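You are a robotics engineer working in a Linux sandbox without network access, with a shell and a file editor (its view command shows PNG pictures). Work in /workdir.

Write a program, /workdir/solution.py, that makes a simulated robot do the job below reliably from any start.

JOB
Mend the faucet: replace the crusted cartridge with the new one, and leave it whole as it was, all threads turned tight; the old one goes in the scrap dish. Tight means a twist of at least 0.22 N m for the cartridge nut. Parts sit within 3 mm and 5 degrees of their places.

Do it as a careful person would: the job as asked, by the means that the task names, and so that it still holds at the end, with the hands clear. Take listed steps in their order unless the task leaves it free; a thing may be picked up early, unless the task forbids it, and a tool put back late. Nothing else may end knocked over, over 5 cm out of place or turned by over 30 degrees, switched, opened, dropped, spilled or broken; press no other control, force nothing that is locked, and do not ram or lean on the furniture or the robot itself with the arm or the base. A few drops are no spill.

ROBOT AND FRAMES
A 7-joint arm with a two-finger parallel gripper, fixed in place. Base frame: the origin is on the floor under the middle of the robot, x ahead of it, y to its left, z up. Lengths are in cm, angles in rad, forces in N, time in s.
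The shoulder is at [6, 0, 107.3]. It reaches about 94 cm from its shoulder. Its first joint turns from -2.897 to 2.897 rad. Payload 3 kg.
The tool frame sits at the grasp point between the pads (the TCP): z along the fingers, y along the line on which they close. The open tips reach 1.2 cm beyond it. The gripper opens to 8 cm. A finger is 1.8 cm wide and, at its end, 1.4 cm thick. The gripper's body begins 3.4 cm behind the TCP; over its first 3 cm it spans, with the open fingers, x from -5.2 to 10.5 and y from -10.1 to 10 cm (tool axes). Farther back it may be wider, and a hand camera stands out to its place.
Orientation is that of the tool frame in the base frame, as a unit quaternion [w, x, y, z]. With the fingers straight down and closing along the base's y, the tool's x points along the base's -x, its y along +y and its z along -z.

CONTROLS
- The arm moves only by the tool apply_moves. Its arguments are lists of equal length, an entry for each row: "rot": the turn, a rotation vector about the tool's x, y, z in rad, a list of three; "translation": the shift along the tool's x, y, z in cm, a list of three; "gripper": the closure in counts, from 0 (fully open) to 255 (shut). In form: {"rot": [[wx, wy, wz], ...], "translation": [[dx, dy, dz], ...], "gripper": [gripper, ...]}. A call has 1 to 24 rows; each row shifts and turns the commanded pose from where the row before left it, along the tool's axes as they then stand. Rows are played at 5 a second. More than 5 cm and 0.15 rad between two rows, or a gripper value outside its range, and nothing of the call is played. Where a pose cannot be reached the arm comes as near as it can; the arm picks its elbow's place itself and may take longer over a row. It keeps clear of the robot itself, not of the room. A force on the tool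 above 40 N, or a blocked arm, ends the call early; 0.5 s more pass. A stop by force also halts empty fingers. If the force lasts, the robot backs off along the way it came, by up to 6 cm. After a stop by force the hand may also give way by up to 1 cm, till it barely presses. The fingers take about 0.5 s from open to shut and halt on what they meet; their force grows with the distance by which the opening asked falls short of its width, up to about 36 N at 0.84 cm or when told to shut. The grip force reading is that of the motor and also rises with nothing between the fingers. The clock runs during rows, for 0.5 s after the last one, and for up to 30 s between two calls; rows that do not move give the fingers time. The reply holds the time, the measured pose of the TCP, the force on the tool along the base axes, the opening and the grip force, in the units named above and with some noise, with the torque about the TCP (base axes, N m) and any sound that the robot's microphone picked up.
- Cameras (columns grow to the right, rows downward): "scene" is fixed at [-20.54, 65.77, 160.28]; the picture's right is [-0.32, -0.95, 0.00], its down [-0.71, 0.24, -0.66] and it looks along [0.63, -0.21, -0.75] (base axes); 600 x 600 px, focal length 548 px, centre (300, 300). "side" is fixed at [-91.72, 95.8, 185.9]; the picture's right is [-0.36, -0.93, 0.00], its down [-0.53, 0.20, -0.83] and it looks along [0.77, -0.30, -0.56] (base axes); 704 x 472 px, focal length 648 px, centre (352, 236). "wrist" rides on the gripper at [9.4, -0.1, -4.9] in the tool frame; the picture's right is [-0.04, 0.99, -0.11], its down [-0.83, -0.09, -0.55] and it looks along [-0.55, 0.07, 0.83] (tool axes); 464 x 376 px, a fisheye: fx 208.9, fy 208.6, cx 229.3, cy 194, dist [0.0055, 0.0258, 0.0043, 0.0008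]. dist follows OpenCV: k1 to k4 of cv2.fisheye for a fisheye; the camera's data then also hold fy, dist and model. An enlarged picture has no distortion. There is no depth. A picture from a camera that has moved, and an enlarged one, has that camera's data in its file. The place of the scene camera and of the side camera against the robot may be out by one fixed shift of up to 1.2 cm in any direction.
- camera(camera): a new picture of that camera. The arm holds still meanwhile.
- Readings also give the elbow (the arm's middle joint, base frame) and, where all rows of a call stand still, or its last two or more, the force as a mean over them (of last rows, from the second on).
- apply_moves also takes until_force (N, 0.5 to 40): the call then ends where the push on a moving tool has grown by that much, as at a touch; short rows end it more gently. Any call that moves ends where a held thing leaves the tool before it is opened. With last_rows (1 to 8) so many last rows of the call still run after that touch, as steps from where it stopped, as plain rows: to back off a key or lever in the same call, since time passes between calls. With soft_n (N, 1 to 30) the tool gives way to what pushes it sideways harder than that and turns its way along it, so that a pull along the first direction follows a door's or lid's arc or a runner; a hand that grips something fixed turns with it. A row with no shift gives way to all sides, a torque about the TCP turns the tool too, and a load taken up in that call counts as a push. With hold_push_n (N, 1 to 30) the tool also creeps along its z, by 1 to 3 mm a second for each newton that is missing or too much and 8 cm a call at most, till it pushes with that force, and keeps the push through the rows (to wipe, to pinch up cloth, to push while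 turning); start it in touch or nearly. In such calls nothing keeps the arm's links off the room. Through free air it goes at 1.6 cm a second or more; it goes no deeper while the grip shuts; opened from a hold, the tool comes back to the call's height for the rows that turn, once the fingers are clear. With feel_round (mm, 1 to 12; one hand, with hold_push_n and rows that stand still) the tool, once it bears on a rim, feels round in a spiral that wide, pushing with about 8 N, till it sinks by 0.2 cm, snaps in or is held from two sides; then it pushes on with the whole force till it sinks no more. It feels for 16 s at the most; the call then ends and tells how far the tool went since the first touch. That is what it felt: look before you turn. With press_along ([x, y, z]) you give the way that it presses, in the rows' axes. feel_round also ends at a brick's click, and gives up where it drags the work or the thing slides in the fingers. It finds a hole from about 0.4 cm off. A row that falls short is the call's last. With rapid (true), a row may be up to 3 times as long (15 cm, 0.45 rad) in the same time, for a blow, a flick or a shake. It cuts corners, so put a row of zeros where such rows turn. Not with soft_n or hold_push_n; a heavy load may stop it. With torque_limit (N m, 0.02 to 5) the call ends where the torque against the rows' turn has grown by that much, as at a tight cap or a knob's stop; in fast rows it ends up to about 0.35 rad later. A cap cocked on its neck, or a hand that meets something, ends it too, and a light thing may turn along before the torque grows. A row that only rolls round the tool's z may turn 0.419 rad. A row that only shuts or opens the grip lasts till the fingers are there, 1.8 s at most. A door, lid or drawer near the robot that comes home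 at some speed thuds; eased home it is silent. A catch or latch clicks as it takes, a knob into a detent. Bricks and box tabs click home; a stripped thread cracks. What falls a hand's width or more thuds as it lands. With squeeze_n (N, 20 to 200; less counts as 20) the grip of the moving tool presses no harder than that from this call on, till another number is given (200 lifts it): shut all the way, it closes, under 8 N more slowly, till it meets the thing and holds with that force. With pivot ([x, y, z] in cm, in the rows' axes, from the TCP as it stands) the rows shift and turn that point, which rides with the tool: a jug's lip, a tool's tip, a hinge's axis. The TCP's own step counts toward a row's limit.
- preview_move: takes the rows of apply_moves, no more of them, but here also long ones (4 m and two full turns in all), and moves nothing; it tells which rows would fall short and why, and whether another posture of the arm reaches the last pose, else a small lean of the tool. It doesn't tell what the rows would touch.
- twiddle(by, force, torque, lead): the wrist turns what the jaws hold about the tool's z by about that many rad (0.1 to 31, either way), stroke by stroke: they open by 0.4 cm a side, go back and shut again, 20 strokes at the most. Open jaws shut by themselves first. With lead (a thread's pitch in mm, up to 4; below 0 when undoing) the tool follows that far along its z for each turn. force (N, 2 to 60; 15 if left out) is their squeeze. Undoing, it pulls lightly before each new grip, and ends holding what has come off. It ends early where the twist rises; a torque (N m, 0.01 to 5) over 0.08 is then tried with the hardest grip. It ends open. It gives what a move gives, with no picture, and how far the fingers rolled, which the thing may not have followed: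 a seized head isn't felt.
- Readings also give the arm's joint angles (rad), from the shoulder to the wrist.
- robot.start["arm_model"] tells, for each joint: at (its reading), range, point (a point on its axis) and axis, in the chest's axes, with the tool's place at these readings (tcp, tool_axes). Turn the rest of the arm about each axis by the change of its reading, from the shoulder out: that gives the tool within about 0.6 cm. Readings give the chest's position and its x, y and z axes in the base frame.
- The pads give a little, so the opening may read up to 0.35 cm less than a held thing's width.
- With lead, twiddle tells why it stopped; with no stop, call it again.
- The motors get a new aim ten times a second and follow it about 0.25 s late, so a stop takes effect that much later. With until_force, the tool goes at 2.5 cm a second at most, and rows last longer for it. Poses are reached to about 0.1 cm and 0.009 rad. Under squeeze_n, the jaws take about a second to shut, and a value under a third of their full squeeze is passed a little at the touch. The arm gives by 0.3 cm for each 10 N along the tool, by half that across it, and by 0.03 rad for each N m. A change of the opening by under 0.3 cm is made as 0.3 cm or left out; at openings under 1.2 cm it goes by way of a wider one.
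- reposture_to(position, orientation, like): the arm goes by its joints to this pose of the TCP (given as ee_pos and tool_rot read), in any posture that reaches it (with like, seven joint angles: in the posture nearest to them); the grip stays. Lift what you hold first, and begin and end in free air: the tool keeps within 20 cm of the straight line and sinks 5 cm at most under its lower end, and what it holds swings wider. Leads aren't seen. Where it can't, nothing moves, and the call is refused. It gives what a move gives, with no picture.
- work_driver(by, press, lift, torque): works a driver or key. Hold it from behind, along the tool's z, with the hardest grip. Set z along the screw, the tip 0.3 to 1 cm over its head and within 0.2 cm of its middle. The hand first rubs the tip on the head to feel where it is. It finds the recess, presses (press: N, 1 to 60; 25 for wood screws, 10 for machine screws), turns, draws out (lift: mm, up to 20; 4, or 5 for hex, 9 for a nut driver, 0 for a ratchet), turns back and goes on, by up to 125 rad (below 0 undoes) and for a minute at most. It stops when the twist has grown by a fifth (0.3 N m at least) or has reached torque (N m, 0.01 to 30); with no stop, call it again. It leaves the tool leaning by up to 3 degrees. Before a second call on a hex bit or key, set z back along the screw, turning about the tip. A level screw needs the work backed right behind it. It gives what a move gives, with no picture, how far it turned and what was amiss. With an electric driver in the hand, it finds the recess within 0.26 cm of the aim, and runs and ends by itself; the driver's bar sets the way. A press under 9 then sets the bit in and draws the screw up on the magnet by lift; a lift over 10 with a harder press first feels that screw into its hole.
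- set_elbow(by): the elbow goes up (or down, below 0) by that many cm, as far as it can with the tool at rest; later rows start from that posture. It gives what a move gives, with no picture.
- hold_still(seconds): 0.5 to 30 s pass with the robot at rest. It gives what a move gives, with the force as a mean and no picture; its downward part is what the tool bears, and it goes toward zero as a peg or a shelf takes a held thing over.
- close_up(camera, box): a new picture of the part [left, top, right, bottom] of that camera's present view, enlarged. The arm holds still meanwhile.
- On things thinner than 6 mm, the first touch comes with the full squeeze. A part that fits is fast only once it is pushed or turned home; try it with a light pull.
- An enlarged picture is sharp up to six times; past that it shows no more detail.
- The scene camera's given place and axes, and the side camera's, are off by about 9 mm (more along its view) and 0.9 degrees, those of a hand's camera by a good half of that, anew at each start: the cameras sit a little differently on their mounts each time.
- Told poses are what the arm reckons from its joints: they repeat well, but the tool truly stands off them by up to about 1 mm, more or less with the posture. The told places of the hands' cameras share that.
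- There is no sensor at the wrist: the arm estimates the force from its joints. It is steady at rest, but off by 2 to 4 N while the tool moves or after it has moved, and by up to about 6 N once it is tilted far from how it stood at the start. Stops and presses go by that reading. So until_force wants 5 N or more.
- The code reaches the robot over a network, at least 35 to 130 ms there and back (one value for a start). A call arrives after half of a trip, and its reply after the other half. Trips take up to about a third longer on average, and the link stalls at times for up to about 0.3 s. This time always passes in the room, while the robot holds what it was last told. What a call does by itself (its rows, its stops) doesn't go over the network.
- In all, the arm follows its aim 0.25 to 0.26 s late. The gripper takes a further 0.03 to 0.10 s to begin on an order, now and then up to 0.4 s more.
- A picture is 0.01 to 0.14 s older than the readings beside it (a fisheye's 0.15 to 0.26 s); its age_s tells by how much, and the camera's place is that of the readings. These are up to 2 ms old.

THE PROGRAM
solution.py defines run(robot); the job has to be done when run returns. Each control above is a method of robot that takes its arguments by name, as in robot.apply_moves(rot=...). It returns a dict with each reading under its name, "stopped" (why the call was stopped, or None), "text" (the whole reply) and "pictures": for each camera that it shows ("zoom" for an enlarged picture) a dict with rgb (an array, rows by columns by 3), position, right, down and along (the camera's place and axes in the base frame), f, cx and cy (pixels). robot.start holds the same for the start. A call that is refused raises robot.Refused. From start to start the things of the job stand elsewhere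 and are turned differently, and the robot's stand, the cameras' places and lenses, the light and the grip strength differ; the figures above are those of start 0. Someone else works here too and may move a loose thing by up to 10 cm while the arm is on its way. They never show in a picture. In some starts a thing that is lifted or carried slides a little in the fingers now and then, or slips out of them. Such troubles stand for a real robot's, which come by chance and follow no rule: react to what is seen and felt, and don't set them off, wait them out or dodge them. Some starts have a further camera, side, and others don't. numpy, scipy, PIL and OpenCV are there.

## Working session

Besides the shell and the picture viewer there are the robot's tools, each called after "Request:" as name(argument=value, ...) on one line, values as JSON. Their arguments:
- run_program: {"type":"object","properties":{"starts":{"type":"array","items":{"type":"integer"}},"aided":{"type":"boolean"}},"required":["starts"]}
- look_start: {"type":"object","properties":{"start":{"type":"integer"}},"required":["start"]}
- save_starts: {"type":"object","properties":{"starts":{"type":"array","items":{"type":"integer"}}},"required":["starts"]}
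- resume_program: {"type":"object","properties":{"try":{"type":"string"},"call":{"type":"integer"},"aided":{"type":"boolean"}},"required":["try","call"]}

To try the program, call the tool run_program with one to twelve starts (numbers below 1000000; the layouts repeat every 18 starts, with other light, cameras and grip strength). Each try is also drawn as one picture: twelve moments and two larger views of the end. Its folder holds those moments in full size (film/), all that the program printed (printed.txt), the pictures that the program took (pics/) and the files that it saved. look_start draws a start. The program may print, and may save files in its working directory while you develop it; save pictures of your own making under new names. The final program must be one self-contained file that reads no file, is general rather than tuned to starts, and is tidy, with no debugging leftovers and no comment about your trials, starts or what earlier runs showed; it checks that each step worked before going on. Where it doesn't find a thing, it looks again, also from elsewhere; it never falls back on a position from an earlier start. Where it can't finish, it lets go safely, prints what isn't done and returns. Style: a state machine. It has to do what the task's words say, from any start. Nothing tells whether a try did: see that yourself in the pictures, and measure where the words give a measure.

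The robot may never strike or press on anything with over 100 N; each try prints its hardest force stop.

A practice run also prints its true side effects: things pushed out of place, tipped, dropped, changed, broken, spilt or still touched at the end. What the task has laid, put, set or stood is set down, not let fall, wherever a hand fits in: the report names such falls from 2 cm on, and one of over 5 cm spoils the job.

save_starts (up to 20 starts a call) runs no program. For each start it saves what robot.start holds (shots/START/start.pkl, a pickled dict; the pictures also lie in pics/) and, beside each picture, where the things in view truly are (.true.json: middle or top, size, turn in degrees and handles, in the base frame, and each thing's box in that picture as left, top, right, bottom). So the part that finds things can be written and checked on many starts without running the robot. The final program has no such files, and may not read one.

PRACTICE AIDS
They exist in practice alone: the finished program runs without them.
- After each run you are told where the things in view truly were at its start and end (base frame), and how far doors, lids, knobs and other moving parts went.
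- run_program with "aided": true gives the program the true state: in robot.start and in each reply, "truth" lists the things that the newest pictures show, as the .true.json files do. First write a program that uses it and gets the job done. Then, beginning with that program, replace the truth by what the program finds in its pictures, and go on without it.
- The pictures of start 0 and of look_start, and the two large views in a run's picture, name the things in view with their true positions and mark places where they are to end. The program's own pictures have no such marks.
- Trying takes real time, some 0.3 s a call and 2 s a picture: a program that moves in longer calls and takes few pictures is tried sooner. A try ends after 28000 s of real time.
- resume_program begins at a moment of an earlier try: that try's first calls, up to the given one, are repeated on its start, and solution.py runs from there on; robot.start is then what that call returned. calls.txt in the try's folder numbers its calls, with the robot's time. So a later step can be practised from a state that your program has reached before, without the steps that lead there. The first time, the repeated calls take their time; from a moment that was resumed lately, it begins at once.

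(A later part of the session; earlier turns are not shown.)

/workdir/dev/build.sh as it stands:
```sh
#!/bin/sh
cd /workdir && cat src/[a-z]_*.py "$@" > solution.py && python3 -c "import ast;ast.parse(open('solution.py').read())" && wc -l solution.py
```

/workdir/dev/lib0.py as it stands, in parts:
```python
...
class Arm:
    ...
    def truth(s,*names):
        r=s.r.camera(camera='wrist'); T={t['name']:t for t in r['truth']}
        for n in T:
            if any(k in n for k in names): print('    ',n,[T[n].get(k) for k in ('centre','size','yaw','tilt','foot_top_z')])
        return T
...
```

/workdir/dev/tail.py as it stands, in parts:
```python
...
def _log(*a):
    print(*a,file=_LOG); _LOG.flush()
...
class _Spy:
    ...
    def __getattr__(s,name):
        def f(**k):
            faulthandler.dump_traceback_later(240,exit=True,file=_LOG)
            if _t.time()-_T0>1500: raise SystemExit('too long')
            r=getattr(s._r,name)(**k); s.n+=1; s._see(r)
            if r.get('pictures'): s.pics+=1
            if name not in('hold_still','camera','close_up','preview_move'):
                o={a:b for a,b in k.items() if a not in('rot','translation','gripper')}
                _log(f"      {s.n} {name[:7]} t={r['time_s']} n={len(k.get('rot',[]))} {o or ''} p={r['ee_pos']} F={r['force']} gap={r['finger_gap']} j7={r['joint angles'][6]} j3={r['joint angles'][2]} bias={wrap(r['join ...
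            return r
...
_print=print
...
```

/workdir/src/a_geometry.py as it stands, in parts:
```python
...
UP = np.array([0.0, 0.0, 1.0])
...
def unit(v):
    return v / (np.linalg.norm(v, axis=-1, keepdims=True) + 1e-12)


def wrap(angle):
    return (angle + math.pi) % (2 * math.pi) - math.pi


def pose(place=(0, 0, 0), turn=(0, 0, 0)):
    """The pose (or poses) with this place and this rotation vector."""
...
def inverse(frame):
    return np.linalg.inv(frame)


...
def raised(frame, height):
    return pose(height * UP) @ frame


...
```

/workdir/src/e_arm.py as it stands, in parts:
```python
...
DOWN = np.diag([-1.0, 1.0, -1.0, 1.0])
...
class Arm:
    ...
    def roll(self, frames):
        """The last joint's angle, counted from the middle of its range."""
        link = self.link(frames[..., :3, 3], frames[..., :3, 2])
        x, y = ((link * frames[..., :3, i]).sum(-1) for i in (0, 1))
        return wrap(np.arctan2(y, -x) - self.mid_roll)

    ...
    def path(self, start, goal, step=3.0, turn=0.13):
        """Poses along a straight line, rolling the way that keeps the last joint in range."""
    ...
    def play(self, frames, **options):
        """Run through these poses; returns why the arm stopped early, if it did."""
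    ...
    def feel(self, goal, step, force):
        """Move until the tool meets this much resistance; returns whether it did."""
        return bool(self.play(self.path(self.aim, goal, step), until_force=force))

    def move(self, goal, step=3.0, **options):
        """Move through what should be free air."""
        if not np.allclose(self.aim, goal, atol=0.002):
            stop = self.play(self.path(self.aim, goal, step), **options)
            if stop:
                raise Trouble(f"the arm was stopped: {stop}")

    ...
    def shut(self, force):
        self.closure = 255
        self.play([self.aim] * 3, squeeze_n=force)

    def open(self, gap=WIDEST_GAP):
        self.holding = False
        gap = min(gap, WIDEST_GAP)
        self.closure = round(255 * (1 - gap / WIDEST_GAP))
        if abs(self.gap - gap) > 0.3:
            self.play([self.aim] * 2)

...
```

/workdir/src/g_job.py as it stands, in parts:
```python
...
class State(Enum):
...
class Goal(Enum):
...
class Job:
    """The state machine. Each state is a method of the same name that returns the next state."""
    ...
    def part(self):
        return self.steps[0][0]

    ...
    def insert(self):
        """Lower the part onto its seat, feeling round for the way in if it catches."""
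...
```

View /workdir/runs/036_start106/film.png

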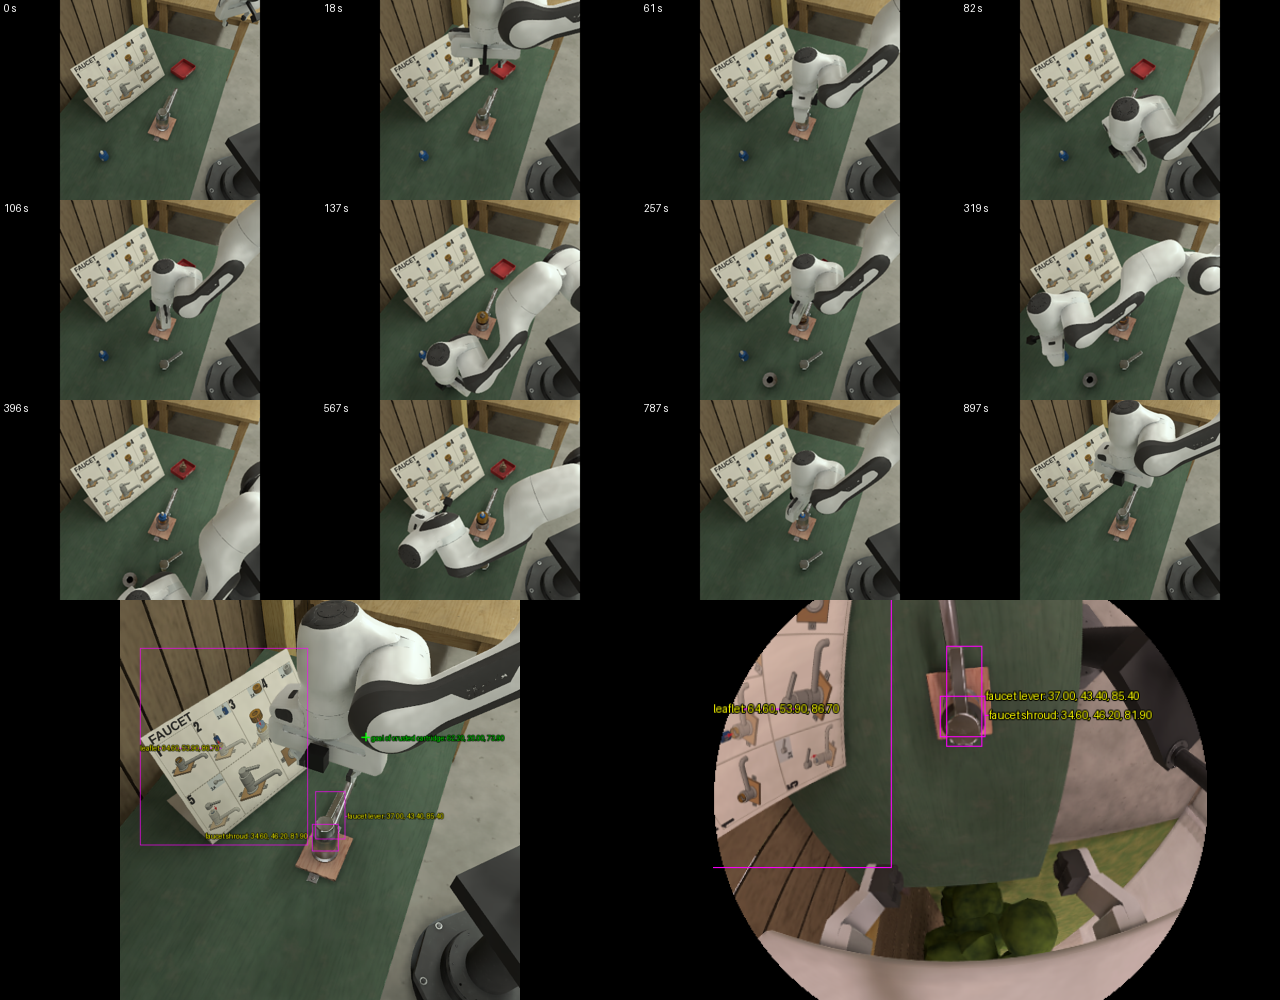

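```bash
cd /workdir && awk '/^VERIFY n=179/{f=1} f' runs/036_start102/log.txt | grep -v "^      .*n=[0-9]*  p=" | sed -e 's/j7=.*bias=[-0-9.]*//' | cut -c1-170 | tail -52
python3 - <<'E'
s=open('/workdir/dev/tail.py').read()
s=s.replace('''bias={wrap(r['joint angles'][6]-_J[0].arm.mid_roll-_J[0].arm.roll(pose(r['ee_pos'],Rotation.from_quat(np.roll(r['tool_rot'],-1)).as_rotvec()))):.2f}"''','''cy={s.truth.get('new cartridge',{}).get('yaw')}"''')
open('/workdir/dev/tail.py','w').write(s)
E
grep -c "cy=" dev/tail.py; dev/build.sh dev/tail.py
```

```text
      202 apply_m t=413.9 n=14 {'until_force': 6} p=[34.1, 54.34, 84.5] F=[1.3, -0.5, 2.6] gap=4.83    stopped in row 7: the force on the tool changed by as much as was a
TIGHTEN n=202 cartridge nut (34.11,54.30,81.85) y-44.8 t0.0 
      203 twiddle t=481.9 n=0 {'by': 24, 'force': 30, 'lead': 1.5, 'torque': 0.38} p=[34.14, 54.3, 84.12] F=[-1.8, -1.4, 1.0] gap=7.3   18.151 
      204 twiddle t=505.4 n=0 {'by': 24, 'force': 30, 'lead': 1.5, 'torque': 0.38} p=[34.18, 54.26, 84.08] F=[2.4, -0.7, 0.9] gap=7.3   0.454 the twist at the wrist rose 
RELEASE n=204 cartridge nut (34.11,54.30,81.85) y-44.8 t0.0 
    search<confirm pic36 b=0.96 (34.12,54.30,81.86) y-44.8 t0.1 n=4 0.5s 
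VERIFY n=208 cartridge nut (34.12,54.30,81.86) y-44.8 t0.1 
NEXT_STEP n=208 shroud (39.08,34.39,74.83) y-20.2 t0.2 
APPROACH n=208 shroud (39.08,34.39,74.83) y-20.2 t0.2 
      210 apply_m t=516.4 n=13 {'until_force': 10} p=[39.08, 34.35, 80.44] F=[-0.1, -0.3, 2.0] gap=8.0    
    search<confirm pic37 b=0.77 (39.12,34.36,74.83) y-20.2 t0.2 n=4 0.7s 
      213 apply_m t=520.3 n=8 {'until_force': 8} p=[39.06, 34.34, 77.58] F=[1.1, -1.4, 0.0] gap=8.0    
    search<confirm pic38 b=0.81 (39.09,34.38,74.83) y-20.2 t0.2 n=4 0.5s 
GRIP n=215 shroud (39.09,34.38,74.83) y-20.2 t0.2 
      217 apply_m t=524.5 n=3 {'squeeze_n': 28} p=[39.07, 34.32, 77.48] F=[1.1, -1.3, 0.7] gap=5.38    
LIFT n=217 shroud (39.09,34.38,74.83) y-20.2 t0.2 
INSERT n=218 shroud (39.09,34.38,74.83) y-20.2 t0.2 
      222 apply_m t=533.6 n=4 {'until_force': 10} p=[34.13, 54.31, 90.46] F=[-0.3, -1.9, -0.3] gap=5.38    
    search<inspect_grip pic39 b=0.71 (34.22,54.39,87.81) y-44.5 t0.1 n=4 0.1s 
    search<inspect_grip pic39 b=0.86 (34.12,54.34,87.87) y-44.5 t0.5 n=16 0.1s 
      226 apply_m t=538.4 n=9 {'until_force': 6} p=[34.15, 54.25, 87.06] F=[-0.5, -1.3, -0.8] gap=5.38    
      230 apply_m t=546.2 n=24 {'until_force': 6} p=[34.03, 54.26, 83.99] F=[0.0, -1.3, 2.4] gap=5.38    stopped in row 23: the force on the tool changed by as much as wa
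PRESS n=230 shroud (34.11,54.30,81.17) y-44.8 t0.0 
      231 apply_m t=549.4 n=15 {'until_force': 20} p=[34.14, 54.31, 83.77] F=[1.1, -1.6, 0.4] gap=5.34  snap  stopped in row 13: the force on the tool changed by as much 
RELEASE n=231 shroud (34.11,54.30,81.17) y-44.8 t0.0 
    search<confirm pic40 b=0.88 (34.10,54.28,81.22) y-44.8 t0.4 n=4 0.2s 
VERIFY n=235 shroud (34.10,54.28,81.22) y-44.8 t0.4 
NEXT_STEP n=235 lever (19.13,66.76,74.83) y-80.1 t0.1 
APPROACH n=235 lever (19.13,66.76,74.83) y-80.1 t0.1 
      239 apply_m t=561.5 n=10 {'until_force': 10} p=[19.12, 66.75, 79.68] F=[0.3, -1.5, 0.6] gap=7.94    
    search<confirm pic41 b=0.88 (19.10,66.77,74.83) y-80.0 t0.1 n=4 0.2s 
      243 apply_m t=566.8 n=9 {'until_force': 8} p=[19.06, 66.73, 76.51] F=[0.6, -1.5, 1.1] gap=6.56    
    search<confirm pic42 b=0.69 (19.09,66.78,74.83) y-79.9 t0.1 n=4 0.2s 
GRIP n=246 lever (19.09,66.78,74.83) y-79.9 t0.1 
      248 apply_m t=571.9 n=3 {'squeeze_n': 28} p=[19.13, 66.82, 76.37] F=[-0.7, -0.3, 1.4] gap=4.03    
LIFT n=248 lever (19.09,66.78,74.83) y-79.9 t0.1 
INSERT n=249 lever (19.09,66.78,74.83) y-79.9 t0.1 
      251 set_elb t=577.0 n=0 {'by': 20} p=[19.14, 66.77, 91.42] F=[-1.5, -0.6, 0.4] gap=4.03    
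      253 apply_m t=581.0 n=4 {'until_force': 10} p=[34.17, 54.37, 89.33] F=[-0.2, -0.8, 0.3] gap=4.03    
    search<inspect_grip pic43 b=0.66 (34.22,54.34,87.79) y-44.6 t0.3 n=4 0.1s 
    search<inspect_grip pic43 b=0.73 (34.29,54.37,87.88) y-44.4 t2.5 n=16 0.1s 
      257 apply_m t=584.4 n=2 {'until_force': 6} p=[34.06, 54.33, 88.57] F=[0.3, -1.2, -1.4] gap=4.03    
      261 apply_m t=588.9 n=19 {'until_force': 6} p=[34.05, 54.43, 87.97] F=[0.4, -2.0, -0.9] gap=4.03    stopped in row 7: the force on the tool changed by as much as wa
      262 apply_m t=592.5 n=4 {'hold_push_n': 12, 'feel_round': 4} p=[34.02, 54.38, 86.49] F=[-1.5, 0.3, 1.7] gap=4.03    stopped in row 4: it sank and bears again, or is
PRESS n=262 lever (34.11,54.30,84.88) y-44.8 t0.0 
      263 apply_m t=595.2 n=15 {'until_force': 20} p=[34.02, 54.39, 86.49] F=[-0.8, -1.3, 3.4] gap=4.03    stopped in row 11: the force on the tool changed by as much as 
      264 apply_m t=598.5 n=20 {'until_force': 29} p=[34.03, 54.37, 86.37] F=[-0.7, -1.1, 2.6] gap=4.03  snap  stopped in row 13: the force on the tool changed by as much
RELEASE n=264 lever (34.11,54.30,84.88) y-44.8 t0.0 
    search<confirm pic44 b=0.89 (34.07,54.29,84.84) y-43.6 t0.5 n=4 0.2s 
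VERIFY n=269 lever (34.07,54.29,84.84) y-43.6 t0.5 
NEXT_STEP n=269
WITHDRAW n=269
1
1752 solution.py
```

Request:
run_program(starts=[102,104,109,111], aided=true)

```text
start 102: the program ran to its end; ended at 608 s after 267 calls; force stops 0; side effects: none; picture: runs/037_start102/film.png
truly, at the start (base frame, cm): new cartridge middle [9.1, 58.3, 78.1], turned 6.0 degrees; faucet shroud middle [34.1, 54.3, 82.9], turned -45.0 degrees; faucet lever middle [36.6, 51.8, 86.2], turned -45.0 degrees; faucet scrap top [57.3, 32.4, 75.2], turned -59.0 degrees
truly, at the end (base frame, cm): new cartridge middle [34.0, 54.2, 83.4], turned -45.0 degrees; faucet shroud middle [34.1, 54.3, 82.9], turned -44.0 degrees; faucet lever middle [36.7, 51.8, 86.2], turned -44.0 degrees; crusted cartridge middle [57.2, 32.5, 78.5], turned -10.0 degrees; faucet scrap top [57.3, 32.4, 75.2], turned -59.0 degrees; leaflet middle [47.9, 73.8, 88.4], turned -58.0 degrees; scrap dish middle [57.3, 32.4, 76.3], turned -59.0 degrees
The faucet is mended.
calls 267 pics 44 real 470

start 104: the program ran to its end; ended at 681 s after 295 calls; force stops 0; side effects: none; picture: runs/037_start104/film.png
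truly, at the start (base frame, cm): new cartridge middle [59.1, 72.5, 77.4], turned -70.0 degrees; faucet shroud middle [58.1, 33.6, 82.2], turned -82.0 degrees; faucet lever middle [58.6, 30.0, 85.6], turned -82.0 degrees; faucet scrap top [57.1, 7.2, 74.4], turned -106.0 degrees
truly, at the end (base frame, cm): new cartridge middle [58.0, 33.6, 82.8], turned -82.0 degrees; faucet shroud middle [58.1, 33.6, 82.2], turned -82.0 degrees; faucet lever middle [58.6, 30.0, 85.6], turned -82.0 degrees; crusted cartridge middle [57.1, 7.2, 77.7], turned -30.0 degrees; faucet scrap top [57.1, 7.2, 74.4], turned -106.0 degrees; leaflet middle [85.5, 45.3, 87.6], turned -69.0 degrees; scrap dish middle [57.1, 7.2, 75.5], turned -106.0 degrees
The faucet is mended.
calls 295 pics 49 real 562

start 109: the program ran to its end; ended at 825 s after 399 calls; force stops 1, the hardest at 40 N; side effects: faucet shroud is still touched; picture: runs/037_start109/film.png
truly, at the start (base frame, cm): new cartridge middle [45.3, 21.9, 77.1], turned -180.0 degrees; faucet shroud middle [57.5, 9.1, 82.0], turned -97.0 degrees; faucet lever middle [57.0, 5.5, 85.4], turned -97.0 degrees; faucet scrap top [45.3, -12.7, 74.1], turned -76.0 degrees; scrap dish middle [45.3, -12.7, 75.1], turned -76.0 degrees
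truly, at the end (base frame, cm): new cartridge middle [57.4, 9.1, 82.6], turned -99.0 degrees; cartridge nut middle [57.5, 9.1, 82.1], turned 158.0 degrees; faucet shroud middle [70.6, -10.5, 104.7], turned 39.0 degrees; faucet lever middle [56.9, 30.6, 75.1], turned -100.0 degrees; crusted cartridge middle [45.5, -12.5, 77.5], turned -70.0 degrees; faucet scrap top [45.3, -12.7, 74.1], turned -76.0 degrees; leaflet middle [80.6, 8.5, 86.8], turned -100.0 degrees; scrap dish middle [45.3, -12.7, 75.1], turned -76.0 degrees
release (shroud): the arm was stopped: stopped in row 3: the force on the tool passed its limit at 40 N (the readings are from after the stop); the commanded pose is now the measured one
Not done: the shroud is not fitted.
Not done: the lever is not fitted.
calls 399 pics 72 real 756

start 111: the program ran to its end; ended at 1009 s after 475 calls; force stops 0; side effects: none; picture: runs/037_start111/film.png
truly, at the start (base frame, cm): new cartridge middle [18.2, 78.4, 77.6], turned -160.0 degrees; faucet shroud middle [30.4, 71.5, 82.4], turned -41.0 degrees; faucet lever middle [33.0, 69.2, 85.6], turned -41.0 degrees; faucet scrap top [46.6, 47.6, 74.8], turned -25.0 degrees
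truly, at the end (base frame, cm): new cartridge middle [30.2, 71.4, 82.9], turned -46.0 degrees; faucet shroud middle [30.4, 71.5, 82.4], turned -39.0 degrees; faucet lever middle [33.0, 69.2, 85.6], turned -41.0 degrees; crusted cartridge middle [46.6, 47.6, 78.0], turned 10.0 degrees; faucet scrap top [46.6, 47.6, 74.8], turned -25.0 degrees; leaflet middle [60.5, 86.7, 88.2], turned -56.0 degrees; scrap dish middle [46.6, 47.6, 75.8], turned -25.0 degrees
release (shroud): it clings to a finger
release (shroud): it clings to a finger
release (shroud): it clings to a finger
release (shroud): it clings to a finger
release (shroud): it clings to a finger
release (shroud): it clings to a finger
release (shroud): it clings to a finger
The faucet is mended.
calls 475 pics 73 real 868
```

```bash
cd /workdir && for s in 111 102 109; do echo == $s; awk '/^GRIP.*new cartridge/{f=1} f' runs/037_start$s/log.txt | awk '/^[A-Z]/{st=$1" "$3" "$4} /cy=/{match($0,/cy=[-0-9.]*/); c=substr($0,RSTART,RLENGTH); if(c!=l) print st,$1,$2,c; l=c}' | tail -12 | tr '\n' ';'; echo; done; awk '/^NEXT_STEP.*shroud/{n++} n==2' runs/037_start109/log.txt | sed -e 's/j7=.*cy=[-0-9.]*//' | cut -c1-170 | head -48
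```

```text
== 111
GRIP new cartridge 314 apply_m cy=-160.0;GRIP new cartridge 315 apply_m cy=-163.0;INSERT new cartridge 318 apply_m cy=-43.0;INSERT new cartridge 319 apply_m cy=-42.0;INSERT new cartridge 322 apply_m cy=-46.0;
== 102
GRIP new cartridge 159 apply_m cy=6.0;INSERT new cartridge 163 apply_m cy=-45.0;INSERT new cartridge 165 apply_m cy=-44.0;INSERT new cartridge 168 apply_m cy=-45.0;INSERT new cartridge 169 apply_m cy=-44.0;INSERT new cartridge 170 apply_m cy=-45.0;INSERT new cartridge 171 apply_m cy=-44.0;INSERT new cartridge 173 apply_m cy=-45.0;
== 109
GRIP new cartridge 169 apply_m cy=-180.0;INSERT new cartridge 173 apply_m cy=-97.0;INSERT new cartridge 177 apply_m cy=-98.0;INSERT new cartridge 180 apply_m cy=-99.0;
NEXT_STEP n=215 shroud (62.71,-20.77,73.66) y-100.5 t0.3 TRUE (62.60,-20.80,73.7) y-101.0 t0
APPROACH n=215 shroud (62.71,-20.77,73.66) y-100.5 t0.3 TRUE (62.60,-20.80,73.7) y-101.0 t0
      216 apply_m t=511.4 n=11  p=[62.65, -20.82, 86.96] F=[-0.5, 0.4, -0.4] gap=8.01    
      217 apply_m t=514.9 n=13 {'until_force': 10} p=[62.78, -20.83, 79.45] F=[-1.4, 1.5, 0.9] gap=8.01    
    search<confirm pic37 b=0.83 (62.72,-20.82,73.66) y-100.5 t0.3 n=4 0.2s TRUE (62.60,-20.80,73.7) y-101.0 t0
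      220 apply_m t=518.3 n=8 {'until_force': 8} p=[62.64, -20.82, 76.35] F=[-1.0, 2.0, 0.0] gap=8.01    
    search<confirm pic38 b=0.71 (62.78,-20.80,73.66) y-100.5 t0.3 n=4 0.2s TRUE (62.60,-20.80,73.7) y-101.0 t0
      223 apply_m t=520.3 n=1  p=[62.75, -20.8, 76.47] F=[-0.9, 0.7, -0.6] gap=8.01    
GRIP n=223 shroud (62.78,-20.80,73.66) y-100.5 t0.3 TRUE (62.60,-20.80,73.7) y-101.0 t0
      224 apply_m t=521.7 n=2  p=[62.75, -20.8, 76.47] F=[-0.7, 0.9, -0.4] gap=6.1    
      225 apply_m t=523.0 n=3 {'squeeze_n': 28} p=[62.75, -20.8, 76.48] F=[-1.0, 1.1, -0.7] gap=5.49    
LIFT n=225 shroud (62.78,-20.80,73.66) y-100.5 t0.3 TRUE (62.60,-20.80,73.7) y-101.0 t0
      226 apply_m t=524.4 n=4  p=[62.8, -20.74, 78.47] F=[-1.0, 1.8, -1.6] gap=5.49    
INSERT n=226 shroud (62.78,-20.80,73.66) y-100.5 t0.3 TRUE (62.70,-20.70,75.7) y-101.0 t0
      227 apply_m t=526.8 n=9  p=[62.75, -20.81, 91.71] F=[-0.6, 1.4, 0.1] gap=5.49    
      228 apply_m t=530.6 n=16  p=[57.51, 9.16, 91.68] F=[-1.9, 0.0, 0.2] gap=5.49    
      229 apply_m t=531.9 n=4 {'until_force': 10} p=[57.54, 9.17, 89.85] F=[-0.1, -0.3, -0.2] gap=5.49    
    search<inspect_grip pic39 b=0.63 (57.53,9.21,87.03) y-96.8 t0.3 n=4 0.1s TRUE (57.40,9.20,87.1) y-97.0 t0
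    search<inspect_grip pic39 b=0.88 (57.40,9.17,87.13) y-96.8 t0.2 n=16 0.1s TRUE (57.40,9.20,87.1) y-97.0 t0
      232 apply_m t=534.0 n=1  p=[57.65, 9.07, 89.72] F=[-0.8, 0.9, -0.2] gap=5.49    
      233 apply_m t=534.8 n=1  p=[57.69, 9.2, 89.7] F=[0.3, 1.4, -1.0] gap=5.49    
      234 apply_m t=535.5 n=1  p=[57.69, 9.19, 89.69] F=[0.4, 1.3, -1.2] gap=5.49    
      235 apply_m t=537.8 n=9 {'until_force': 6} p=[57.61, 9.12, 86.3] F=[-2.3, 0.0, -0.4] gap=5.49    
      236 apply_m t=538.6 n=1  p=[57.62, 9.13, 86.42] F=[-2.0, 0.4, -0.2] gap=5.49    
      237 apply_m t=544.0 n=24 {'until_force': 6} p=[57.69, 9.17, 83.11] F=[-1.3, 0.5, -1.2] gap=5.49    stopped in row 24: the force on the tool changed by as much as wa
PRESS n=237 shroud (57.51,9.14,80.20) y-96.8 t0.0 TRUE (57.50,9.10,80.4) y-97.0 t0
      238 apply_m t=546.5 n=15 {'until_force': 20} p=[57.64, 9.14, 82.99] F=[0.0, 0.1, -1.6] gap=5.49  snap  stopped in row 10: the force on the tool changed by as much a
RELEASE n=238 shroud (57.51,9.14,80.20) y-96.8 t0.0 TRUE (57.50,9.10,80.3) y-97.0 t0
      239 apply_m t=548.0 n=2  p=[57.67, 8.07, 82.99] F=[0.2, -24.7, -0.5] gap=7.64    
      240 apply_m t=549.0 n=5  p=[57.65, 8.05, 83.12] F=[-0.2, -2.3, 0.0] gap=7.95  pop  stopped in row 3: the force on the tool passed its limit at 40 N (the 
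  !! Trouble('the arm was stopped: stopped in row 3: the force on the tool passed its limit at 40 N (the readings are from after the stop); the commanded pose is now the 
SEEK n=240 shroud (57.51,9.14,80.20) y-96.8 t0.0 TRUE (57.50,9.20,80.3) y-97.0 t4
      241 apply_m t=551.0 n=7  p=[57.62, 8.14, 88.04] F=[-1.4, 0.4, 0.3] gap=7.98    
      242 apply_m t=552.3 n=4  p=[57.69, 8.11, 99.5] F=[-1.5, 1.3, -0.8] gap=7.98    
      243 apply_m t=556.5 n=12  p=[57.53, 9.22, 99.52] F=[-0.4, 1.0, -1.4] gap=7.98    
      244 apply_m t=558.2 n=6 {'until_force': 10} p=[57.51, 9.18, 96.51] F=[0.1, 2.1, 0.5] gap=7.98    
      247 apply_m t=563.8 n=19  p=[57.49, 9.17, 96.53] F=[-1.2, 1.4, -0.2] gap=7.98    
      248 apply_m t=564.5 n=1 {'until_force': 10} p=[57.49, 9.19, 96.48] F=[-0.6, 1.0, -0.4] gap=7.98    
      251 apply_m t=569.0 n=14  p=[63.55, 9.17, 96.5] F=[-1.1, 1.2, 1.1] gap=7.98    
      252 apply_m t=569.8 n=1 {'until_force': 10} p=[63.53, 9.16, 96.45] F=[-0.5, 1.7, 0.0] gap=7.98    
    search<best pic42 b=0.38 (57.50,9.14,80.37) y-96.8 t1.8 n=21 0.9s TRUE (63.10,8.00,93.7) y57.0 t1
    search<best pic42 b=0.37 (57.42,9.09,78.94) y-104.7 t7.6 n=16 0.7s TRUE (63.10,8.00,93.7) y57.0 t1
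    search<best pic42 b=0.39 (57.44,9.15,78.83) y-39.2 t6.5 n=15000 2.2s TRUE (63.10,8.00,93.7) y57.0 t1
      255 apply_m t=575.8 n=2  p=[65.09, 5.64, 96.44] F=[-0.9, 1.0, 0.0] gap=7.98    
      256 apply_m t=577.4 n=5 {'until_force': 10} p=[65.07, 5.66, 93.66] F=[-0.7, 1.1, 0.4] gap=7.98    
      259 apply_m t=581.9 n=14  p=[53.08, 5.65, 93.59] F=[-1.1, 1.5, 0.2] gap=7.98    
      260 apply_m t=582.7 n=1 {'until_force': 10} p=[53.04, 5.63, 93.68] F=[-1.3, 1.7, 0.5] gap=7.98    
      263 apply_m t=588.0 n=18  p=[52.99, 11.62, 93.66] F=[0.0, 1.4, -0.5] gap=7.98    
```

```bash
cd /workdir && for r in 037_start111 036_start111 036_start105 036_start109; do echo == $r; grep -A2 "^RELEASE.*shroud\|^GRIP.*shroud" runs/$r/log.txt | grep -v "^--" | sed -e 's/j7=.*\(cy\|bias\)=[-0-9.None]*//; s/apply_m t=[0-9.]*//; s/^ *//' | cut -c1-100 | head -34; done
```

```text
== 037_start111
GRIP n=68 shroud (30.36,71.67,80.80) y-40.8 t0.3 TRUE (30.40,71.50,80.7) y-41.0 t0
69  n=2  p=[30.42, 71.62, 83.42] F=[-0.7, 0.2, -0.6] gap=5.87    
70  n=3 {'squeeze_n': 28} p=[30.36, 71.62, 83.43] F=[-3.4, 0.2, 0.1] gap=5.25    
RELEASE n=82 shroud (12.85,69.20,74.46) y-30.4 t0.1 TRUE (12.90,69.10,74.4) y-31.0 t0
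83  n=2  p=[12.84, 69.19, 77.16] F=[0.4, 1.0, 1.2] gap=7.85    
84  n=5  p=[12.86, 69.13, 81.55] F=[0.3, 1.0, 0.4] gap=7.85    
RELEASE n=102 shroud (30.37,71.70,80.74) y-40.8 t0.0 TRUE (30.40,71.60,80.8) y-41.0 t1
103  n=2  p=[29.51, 71.66, 83.33] F=[-14.6, -3.7, 0.7] gap=7.53    
104  n=5  p=[30.33, 71.65, 87.85] F=[0.8, 0.8, 0.1] gap=7.78    
RELEASE n=120 shroud (30.37,71.70,80.74) y-40.8 t0.0 TRUE (30.40,71.60,80.8) y-41.0 t0
121  n=2  p=[30.38, 71.77, 83.53] F=[0.0, 1.2, 0.9] gap=7.78    
122  n=5  p=[30.44, 71.73, 87.9] F=[0.0, 1.2, 0.5] gap=7.78    
GRIP n=129 shroud (30.31,71.65,80.91) y-40.8 t0.3 TRUE (30.30,71.50,80.8) y-41.0 t0
130  n=2  p=[30.28, 71.66, 83.54] F=[1.0, -0.5, 0.6] gap=5.89    
131  n=3 {'squeeze_n': 30} p=[30.3, 71.66, 83.54] F=[0.5, -0.7, 0.2] gap=5.25    
RELEASE n=142 shroud (12.88,69.20,74.46) y-9.7 t0.4 TRUE (12.90,69.10,74.4) y-10.0 t0
143  n=2  p=[12.89, 69.22, 77.1] F=[0.9, 0.7, 0.2] gap=7.76    
144  n=5  p=[12.85, 69.18, 81.57] F=[-0.8, 1.3, 0.2] gap=7.76    
RELEASE n=159 shroud (30.37,71.70,80.74) y-40.8 t0.0 TRUE (30.40,71.60,80.9) y-40.0 t0
160  n=2  p=[31.28, 71.35, 83.42] F=[11.1, -5.7, -0.3] gap=7.57    
161  n=5  p=[30.46, 71.77, 88.22] F=[0.0, 2.1, -0.2] gap=7.8    
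RELEASE n=180 shroud (30.37,71.70,80.74) y-40.8 t0.0 TRUE (30.40,71.60,80.7) y-40.0 t1
181  n=2  p=[31.14, 71.36, 83.22] F=[11.4, -5.0, -0.6] gap=7.56    
182  n=5  p=[30.4, 71.7, 88.19] F=[0.4, 0.9, -0.3] gap=7.78    
RELEASE n=202 shroud (30.37,71.70,80.74) y-40.8 t0.0 TRUE (30.30,71.60,80.9) y-40.0 t0
203  n=2  p=[31.19, 71.37, 83.44] F=[16.4, -6.9, -2.3] gap=7.48    
204  n=5  p=[30.17, 71.74, 87.95] F=[0.5, 0.5, -0.3] gap=7.77    
GRIP n=211 shroud (30.32,71.61,80.93) y-40.8 t0.3 TRUE (30.30,71.50,80.8) y-41.0 t0
212  n=2  p=[30.33, 71.62, 83.55] F=[-0.3, 0.5, 1.2] gap=5.87    
213  n=3 {'squeeze_n': 32} p=[30.33, 71.62, 83.55] F=[-0.3, 0.5, 1.2] gap=5.39    
RELEASE n=224 shroud (12.92,69.18,74.46) y-49.9 t0.0 TRUE (13.00,69.10,74.4) y-50.0 t0
225  n=2  p=[12.96, 69.12, 77.17] F=[0.7, 0.3, 1.2] gap=7.78    
226  n=5  p=[12.93, 69.07, 81.52] F=[-1.1, 1.3, 0.8] gap=7.78    
GRIP n=378 shroud (12.89,69.24,74.46) y-49.9 t0.0 TRUE (13.00,69.10,74.4) y-50.0 t0
== 036_start111
GRIP n=66 shroud (30.33,71.67,80.77) y-40.9 t0.4 
67  n=2  p=[30.28, 71.69, 83.44] F=[0.4, 0.3, 1.6] gap=5.87    
68  n=3 {'squeeze_n': 28} p=[30.3, 71.69, 83.43] F=[0.1, 0.4, 1.7] gap=5.26    
RELEASE n=79 shroud (12.76,69.23,74.46) y-29.9 t0.2 
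80  n=2  p=[12.73, 69.34, 77.13] F=[-0.3, 1.2, 0.0] gap=7.77    
81  n=5  p=[12.79, 69.31, 81.57] F=[-0.2, -0.3, 0.0] gap=7.76    
RELEASE n=97 shroud (30.35,71.70,80.74) y-40.9 t0.0 
98  n=2  p=[29.45, 71.75, 83.29] F=[-15.1, -4.0, 0.0] gap=7.53    
99  n=5  p=[30.41, 71.73, 87.93] F=[-0.5, 0.1, 0.1] gap=7.78    
RELEASE n=118 shroud (30.35,71.70,80.74) y-40.9 t0.0 
119  n=2  p=[29.59, 71.74, 83.47] F=[-14.3, -5.4, 2.2] gap=7.55    
120  n=5  p=[30.26, 71.79, 87.81] F=[0.7, 0.1, -0.5] gap=7.78    
GRIP n=127 shroud (30.36,71.62,80.91) y-40.9 t0.1 
128  n=2  p=[30.39, 71.64, 83.54] F=[-1.1, 0.5, 0.5] gap=5.8    
129  n=3 {'squeeze_n': 30} p=[30.38, 71.64, 83.54] F=[-1.4, 0.6, 0.5] gap=5.32    
RELEASE n=140 shroud (12.89,69.18,74.46) y-10.0 t0.2 
141  n=2  p=[12.86, 69.27, 77.16] F=[-0.1, 1.0, 0.9] gap=7.83    
142  n=5  p=[12.87, 69.22, 81.65] F=[0.9, 0.2, 0.5] gap=7.83    
GRIP n=318 shroud (12.87,69.28,74.46) y-10.0 t0.2 
319  n=2  p=[12.81, 69.34, 77.09] F=[-0.1, 0.5, 0.3] gap=5.8    
320  n=3 {'squeeze_n': 28} p=[12.81, 69.35, 77.08] F=[-0.2, 0.2, 0.4] gap=5.31    
RELEASE n=332 shroud (30.35,71.70,80.74) y-40.9 t0.0 
333  n=2  p=[30.33, 71.73, 83.35] F=[0.9, 1.8, 0.4] gap=7.8    
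334  n=5  p=[30.45, 71.76, 87.87] F=[-0.3, 0.5, 0.4] gap=7.8    
== 036_start105
GRIP n=68 shroud (25.98,63.59,79.29) y-30.0 t0.3 
69  n=2  p=[26.02, 63.56, 81.87] F=[-1.2, 0.8, 1.4] gap=5.71    
70  n=3 {'squeeze_n': 28} p=[25.98, 63.56, 81.87] F=[-1.4, 0.7, 0.8] gap=5.26    
RELEASE n=81 shroud (38.33,43.74,73.09) y-20.0 t0.3 
82  n=2  p=[38.32, 43.75, 75.71] F=[0.3, 0.6, 0.5] gap=7.67    
83  n=5  p=[38.36, 43.71, 80.16] F=[-0.1, 0.2, -0.9] gap=7.67    
RELEASE n=103 shroud (25.94,63.64,79.25) y-30.0 t0.0 
104  n=2  p=[26.92, 63.57, 81.97] F=[16.3, 2.4, -0.4] gap=7.45    
105  n=5  p=[26.0, 63.71, 86.33] F=[0.2, 0.5, -0.4] gap=7.67    
RELEASE n=125 shroud (25.94,63.64,79.25) y-30.0 t0.0 
126  n=2  p=[26.67, 63.54, 82.07] F=[9.5, 1.2, 0.1] gap=7.53    
127  n=5  p=[26.0, 63.62, 86.43] F=[-0.2, 1.7, 0.0] gap=7.67    
GRIP n=134 shroud (25.95,63.56,79.38) y-30.0 t0.4 
135  n=2  p=[26.0, 63.58, 81.92] F=[-0.6, 2.3, 1.1] gap=5.8    
136  n=3 {'squeeze_n': 30} p=[26.0, 63.58, 81.92] F=[-0.6, 2.2, 1.1] gap=5.26    
RELEASE n=147 shroud (38.46,43.73,73.09) y0.6 t0.2 
148  n=2  p=[38.48, 43.74, 75.67] F=[0.8, 0.5, 1.2] gap=7.67    
149  n=5  p=[38.47, 43.69, 80.14] F=[-0.6, 0.0, 0.5] gap=7.67    
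GRIP n=293 shroud (38.48,43.79,73.09) y0.6 t0.2 
294  n=2  p=[38.47, 43.77, 75.66] F=[-0.8, 0.3, 1.7] gap=5.71    
295  n=3 {'squeeze_n': 28} p=[38.47, 43.77, 75.66] F=[-0.7, 0.2, 1.7] gap=5.26    
RELEASE n=308 shroud (25.94,63.64,79.25) y-30.0 t0.0 
309  n=2  p=[26.0, 63.64, 81.64] F=[-0.5, 0.9, 0.7] gap=7.67    
310  n=5  p=[25.94, 63.68, 86.22] F=[1.0, 0.3, 0.8] gap=7.67    
== 036_start109
GRIP n=66 shroud (57.47,9.13,80.25) y-96.9 t0.2 
67  n=2  p=[57.49, 9.09, 83.01] F=[0.0, 0.8, 0.4] gap=6.1    
68  n=3 {'squeeze_n': 28} p=[57.48, 9.12, 83.02] F=[-0.2, 0.6, 0.3] gap=5.6    
RELEASE n=79 shroud (62.49,-20.78,73.68) y-99.8 t0.3 
80  n=2  p=[62.55, -20.76, 76.52] F=[-0.7, 0.2, 1.4] gap=8.01    
81  n=5  p=[62.46, -20.77, 80.89] F=[-1.1, 1.0, 0.3] gap=8.01    
RELEASE n=101 shroud (57.50,9.15,80.21) y-96.9 t0.0 
102  n=2  p=[57.14, 9.91, 83.02] F=[-8.3, 18.3, 1.1] gap=7.76    
103  n=5  p=[57.43, 9.14, 87.39] F=[1.3, 1.8, -0.1] gap=8.01    
GRIP n=131 shroud (57.50,9.12,80.37) y-96.9 t0.4 
132  n=2  p=[57.47, 9.09, 83.18] F=[-0.2, -0.5, 1.4] gap=6.1    
133  n=3 {'squeeze_n': 30} p=[57.46, 9.1, 83.19] F=[0.0, -0.2, 1.5] gap=5.46    
RELEASE n=145 shroud (62.57,-20.81,73.68) y-79.6 t0.4 
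146  n=2  p=[62.54, -20.84, 76.54] F=[-0.3, 1.3, 0.4] gap=8.01    
147  n=5  p=[62.52, -20.81, 80.96] F=[-1.1, 0.9, 0.7] gap=8.01    
GRIP n=286 shroud (62.62,-20.81,73.68) y-79.6 t0.4 
287  n=2  p=[62.65, -20.8, 76.42] F=[-0.7, 0.4, 0.4] gap=6.02    
288  n=3 {'squeeze_n': 28} p=[62.65, -20.8, 76.42] F=[-0.5, 0.6, 0.4] gap=5.57    
RELEASE n=300 shroud (57.50,9.15,80.21) y-96.9 t0.0 
301  n=2  p=[57.63, 9.14, 82.99] F=[-1.3, 0.7, 0.1] gap=7.95    
302  n=5  p=[57.62, 9.15, 87.57] F=[-0.4, 0.0, 0.2] gap=7.95    
```

```bash
cd /workdir && cat > dev/x2.py <<'E'

# ==== experiment: cling rate by grip ====
CONDS=[('A',1.7,0,28),('B',2.8,15,28),('C',2.8,0,20),('D',2.8,0,28),('E',1.7,15,28),('F',3.5,0,28)]
_cyc=[0]; _RES=[]
def _tf(j,name='faucet shroud'):
    t=j.robot.truth[name]; return pose((t['centre'][0],t['centre'][1],t['foot_top_z'][0]),math.radians(t['yaw'])*UP),t['tilt']
_ns=Job.next_step
def _next(j):
    if len(j.steps)!=6: return _ns(j)
    a,b=j.arm,j.bench; part=b.shroud; j.tried,j.setbacks=[],0
    while _t.time()-_T0<800:
        name,h,off,F=CONDS[_cyc[0]%len(CONDS)]; _cyc[0]+=1
        fr,tl=_tf(j); fr[2,3]=b.height
        if tl>3: break
        tools=[fr@pose(h*b.size*UP,math.radians(off+30*k)*UP)@DOWN for k in range(12)]
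        tool=min(tools,key=lambda t:abs(a.roll(t)-0.5)); w=5.69*b.size
        a.play(list(a.path(a.aim,raised(tool,5.5),2))+list(a.path(raised(tool,5.5),tool,1.0))+[tool])
        a.open(w+0.45); a.shut(F); a.holding=True; g0=a.gap
        r0=(inverse(a.frame)@_tf(j)[0])[:3,3]
        up=raised(tool,16); side=pose(8*unit((a.shoulder-tool[:3,3])*[1,1,0]))@up@pose(turn=0.5*UP)
        try:
            a.play([*a.path(tool,up,2),*a.path(up,side,2)])
            a.play([*a.path(side,up,2),*a.path(up,raised(tool,1),1.5)])
        except Dropped:
            _log('CYC',name,'dropped'); _RES.append(name+'d'); j.steps.insert(0,(part,Goal.BENCH)); part.frame=fr; j.setbacks=1; return State.SEEK
        r1=(inverse(a.frame)@_tf(j)[0])[:3,3]; t1=_tf(j)[1]; g1=a.gap
        a.feel(raised(tool,-0.6),0.25,6)
        j.in_hand=inverse(a.frame)@_tf(j)[0]
        a.open(); a.move(raised(tool,5.5),1.5)
        cl=_tf(j)[0][2,3]>b.height+1
        _log('CYC',name,'CLING' if cl else 'ok',g0,g1,np.round(r0,1),np.round(r1-r0,1),t1); _RES.append(name+('!' if cl else ''))
        part.frame=_tf(j)[0]
        if cl:
            j.steps.insert(0,(part,Goal.BENCH)); j.width=w; a.open(w+0.45); a.shut(28); a.holding=j.clings=True
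            return State.LIFT
    _print(' '.join(_RES))
    return State.END
Job.next_step=_next
ATTEMPTS=14
E
dev/build.sh dev/tail.py dev/x2.py
```

```text
1791 solution.py
```

Request:
run_program(starts=[4,105,109,111,14,100,103,108], aided=true)

```text
start 4: the program ran to its end; ended at 1089 s after 583 calls; force stops 0; side effects: none; picture: runs/038_start4/film.png
truly, at the start (base frame, cm): new cartridge middle [9.5, 64.8, 76.5], turned 90.0 degrees; faucet shroud middle [20.8, 52.5, 81.3], turned -36.0 degrees; faucet lever middle [23.6, 50.5, 84.5], turned -36.0 degrees; faucet scrap top [33.2, 29.5, 73.7], turned -47.0 degrees; scrap dish middle [33.2, 29.5, 74.7], turned -47.0 degrees
truly, at the end (base frame, cm): new cartridge middle [9.5, 64.8, 76.5], turned 90.0 degrees; cartridge nut middle [20.8, 52.5, 81.5], turned 6.0 degrees; faucet shroud middle [48.3, 37.6, 75.0], turned -49.0 degrees; faucet lever middle [-1.7, 55.1, 74.6], turned -40.0 degrees; crusted cartridge middle [20.7, 52.4, 81.8], turned -36.0 degrees; faucet scrap top [33.2, 29.5, 73.7], turned -47.0 degrees; scrap dish middle [33.2, 29.5, 74.7], turned -47.0 degrees; leaflet middle [41.5, 63.3, 86.6], turned -19.0 degrees
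release (shroud): it clings to a finger
release (shroud): it clings to a finger
lift (shroud): it slipped out of the fingers
lift (shroud): it slipped out of the fingers
lift (shroud): it slipped out of the fingers
A B C D! E F A B C D E F A B! C D E F A B! C D E F A B C D! E F A B C!
calls 583 pics 55 real 863

start 105: the program ran to its end; ended at 1065 s after 543 calls; force stops 0; side effects: none; picture: runs/038_start105/film.png
truly, at the start (base frame, cm): new cartridge middle [13.6, 77.6, 76.4], turned -156.0 degrees; faucet shroud middle [26.0, 63.5, 81.1], turned -30.0 degrees; faucet lever middle [29.0, 61.8, 84.3], turned -30.0 degrees; faucet scrap top [56.7, 38.5, 73.6], turned -66.0 degrees; scrap dish middle [56.7, 38.5, 74.6], turned -66.0 degrees
truly, at the end (base frame, cm): new cartridge middle [13.6, 77.6, 76.4], turned -156.0 degrees; cartridge nut middle [26.0, 63.5, 81.2], turned 133.0 degrees; faucet shroud middle [38.3, 44.7, 74.9], turned -22.0 degrees; faucet lever middle [8.6, 61.3, 74.6], turned -40.0 degrees; crusted cartridge middle [25.9, 63.4, 81.6], turned -30.0 degrees; faucet scrap top [56.7, 38.5, 73.6], turned -66.0 degrees; scrap dish middle [56.7, 38.5, 74.6], turned -66.0 degrees; leaflet middle [44.2, 86.5, 86.8], turned -12.0 degrees
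A B C D E F A B C D E F A B C D E F A B C D E F A B C D E F A B C D E F A B C D E F A B C D E F A B C D E F A B C
calls 543 pics 17 real 802

start 109: the program ran to its end; ended at 1047 s after 554 calls; force stops 0; side effects: none; picture: runs/038_start109/film.png
truly, at the start (base frame, cm): new cartridge middle [45.3, 21.9, 77.1], turned -180.0 degrees; faucet shroud middle [57.5, 9.1, 82.0], turned -97.0 degrees; faucet lever middle [57.0, 5.5, 85.4], turned -97.0 degrees; faucet scrap top [45.3, -12.7, 74.1], turned -76.0 degrees; scrap dish middle [45.3, -12.7, 75.1], turned -76.0 degrees
truly, at the end (base frame, cm): new cartridge middle [45.3, 21.9, 77.1], turned -180.0 degrees; cartridge nut middle [57.5, 9.1, 82.1], turned -97.0 degrees; faucet shroud middle [62.5, -21.0, 75.5], turned -100.0 degrees; faucet lever middle [56.9, 30.5, 75.1], turned -100.0 degrees; crusted cartridge middle [57.3, 9.1, 82.6], turned -97.0 degrees; faucet scrap top [45.3, -12.7, 74.1], turned -76.0 degrees; scrap dish middle [45.3, -12.7, 75.1], turned -76.0 degrees; leaflet middle [80.6, 8.5, 86.8], turned -100.0 degrees
A B C D E F A B C! D E F A B C D E F A B C D E F A B C D E F A B C D E F A B! C D E F A B C D E F A
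calls 554 pics 29 real 809

start 111: the program ran to its end; ended at 930 s after 560 calls; force stops 0; side effects: none; picture: runs/038_start111/film.png
truly, at the start (base frame, cm): new cartridge middle [18.2, 78.4, 77.6], turned -160.0 degrees; faucet shroud middle [30.4, 71.5, 82.4], turned -41.0 degrees; faucet lever middle [33.0, 69.2, 85.6], turned -41.0 degrees; faucet scrap top [46.6, 47.6, 74.8], turned -25.0 degrees
truly, at the end (base frame, cm): new cartridge middle [18.2, 78.4, 77.6], turned -160.0 degrees; cartridge nut middle [30.4, 71.5, 82.4], turned -41.0 degrees; faucet shroud middle [12.9, 69.3, 76.1], turned -35.0 degrees; faucet lever middle [28.8, 55.4, 75.7], turned -20.0 degrees; crusted cartridge middle [30.3, 71.4, 82.9], turned -41.0 degrees; faucet scrap top [46.6, 47.6, 74.8], turned -25.0 degrees; scrap dish middle [46.6, 47.6, 75.8], turned -25.0 degrees
release (shroud): it clings to a finger
release (shroud): it clings to a finger
release (shroud): it clings to a finger
release (shroud): it clings to a finger
release (shroud): it clings to a finger
release (shroud): it clings to a finger
release (shroud): it clings to a finger
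A B C! D! E F A B C D E F A B C! D E F A B!
calls 560 pics 62 real 836

start 14: the program ran to its end; ended at 938 s after 547 calls; force stops 0; side effects: none; picture: runs/038_start14/film.png
truly, at the start (base frame, cm): new cartridge middle [59.1, 72.5, 77.4], turned -70.0 degrees; faucet shroud middle [58.1, 33.6, 82.2], turned -82.0 degrees; faucet lever middle [58.6, 30.0, 85.6], turned -82.0 degrees; faucet scrap top [57.1, 7.2, 74.4], turned -106.0 degrees; scrap dish middle [57.1, 7.2, 75.5], turned -106.0 degrees
truly, at the end (base frame, cm): new cartridge middle [59.1, 72.5, 77.4], turned -70.0 degrees; faucet shroud middle [73.4, 18.5, 75.8], turned -91.0 degrees; faucet lever middle [45.0, 45.1, 75.4], turned -100.0 degrees; faucet scrap top [57.1, 7.2, 74.4], turned -106.0 degrees; scrap dish middle [57.1, 7.2, 75.5], turned -106.0 degrees; leaflet middle [85.5, 45.3, 87.6], turned -69.0 degrees
release (shroud): it clings to a finger
release (shroud): it clings to a finger
release (shroud): it clings to a finger
release (shroud): it clings to a finger
A B C D! E F A B C D! E F A B C D E F A B! C! D E F A B C
calls 547 pics 53 real 815

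start 100: the program ran to its end; ended at 1015 s after 554 calls; force stops 0; side effects: none; picture: runs/038_start100/film.png
truly, at the start (base frame, cm): new cartridge middle [34.4, 43.1, 76.3], turned -30.0 degrees; faucet shroud middle [38.5, 50.8, 81.0], turned -49.0 degrees; faucet lever middle [40.7, 48.2, 84.2], turned -49.0 degrees; faucet scrap top [55.0, 17.7, 73.5], turned -30.0 degrees; scrap dish middle [55.0, 17.7, 74.6], turned -30.0 degrees
truly, at the end (base frame, cm): new cartridge middle [34.4, 43.1, 76.3], turned -30.0 degrees; cartridge nut middle [38.5, 50.8, 81.2], turned -113.0 degrees; faucet shroud middle [59.5, 45.7, 74.8], turned -64.0 degrees; faucet lever middle [22.7, 52.7, 74.4], turned -61.0 degrees; crusted cartridge middle [38.4, 50.7, 81.6], turned -49.0 degrees; faucet scrap top [55.0, 17.7, 73.5], turned -30.0 degrees; leaflet middle [63.9, 73.8, 86.3], turned -54.0 degrees; scrap dish middle [55.0, 17.7, 74.6], turned -30.0 degrees
lift (shroud): it slipped out of the fingers
A B! C D E F A B C! D E F A B C D E F A B C D E F A B! C D E F A B C D E F A B! C
calls 554 pics 42 real 813

start 103: the program ran to its end; ended at 956 s after 538 calls; force stops 0; side effects: none; picture: runs/038_start103/film.png
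truly, at the start (base frame, cm): new cartridge middle [4.2, 51.7, 77.0], turned 100.0 degrees; faucet shroud middle [16.6, 59.7, 81.9], turned -32.0 degrees; faucet lever middle [19.6, 57.8, 85.2], turned -32.0 degrees; faucet scrap top [26.9, 39.5, 74.2], turned -46.0 degrees; scrap dish middle [26.9, 39.5, 75.2], turned -46.0 degrees; leaflet middle [34.8, 71.9, 87.4], turned -26.0 degrees
truly, at the end (base frame, cm): new cartridge middle [4.2, 51.7, 77.0], turned 100.0 degrees; cartridge nut middle [16.6, 59.7, 82.0], turned 87.0 degrees; faucet shroud middle [43.9, 44.9, 75.5], turned -89.0 degrees; faucet lever middle [-3.4, 62.4, 75.1], turned -40.0 degrees; crusted cartridge middle [16.4, 59.6, 82.4], turned -32.0 degrees; faucet scrap top [26.9, 39.5, 74.2], turned -46.0 degrees; scrap dish middle [26.9, 39.5, 75.2], turned -46.0 degrees; leaflet middle [34.8, 71.9, 87.4], turned -26.0 degrees
release (shroud): it clings to a finger
release (shroud): it clings to a finger
release (shroud): it clings to a finger
release (shroud): it is not where it was
A B! C D E F A B C D E F A B C D E F A B C! D! E F A B C D E F A B
calls 538 pics 49 real 801

start 108: the program ran to its end; ended at 997 s after 568 calls; force stops 0; side effects: none; picture: runs/038_start108/film.png
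truly, at the start (base frame, cm): new cartridge middle [33.4, 69.1, 77.1], turned -175.0 degrees; faucet shroud middle [36.0, 55.2, 81.9], turned -43.0 degrees; faucet lever middle [38.6, 52.8, 85.2], turned -43.0 degrees; faucet scrap top [41.8, 30.5, 74.2], turned -30.0 degrees; scrap dish middle [41.8, 30.5, 75.2], turned -30.0 degrees
truly, at the end (base frame, cm): new cartridge middle [33.4, 69.1, 77.1], turned -175.0 degrees; cartridge nut middle [36.0, 55.2, 82.1], turned -133.0 degrees; faucet shroud middle [60.9, 37.7, 75.6], turned -43.0 degrees; faucet lever middle [17.6, 57.2, 75.2], turned -61.0 degrees; crusted cartridge middle [35.9, 55.1, 82.5], turned -43.0 degrees; faucet scrap top [41.8, 30.5, 74.2], turned -30.0 degrees; scrap dish middle [41.8, 30.5, 75.2], turned -30.0 degrees
release (shroud): it clings to a finger
release (shroud): it clings to a finger
release (shroud): it clings to a finger
release (shroud): it clings to a finger
release (shroud): it is not where it was
A B C D! E F A B C D! E F A B C D E F A B C D E F A B C D E F A B C!
calls 568 pics 52 real 851
```

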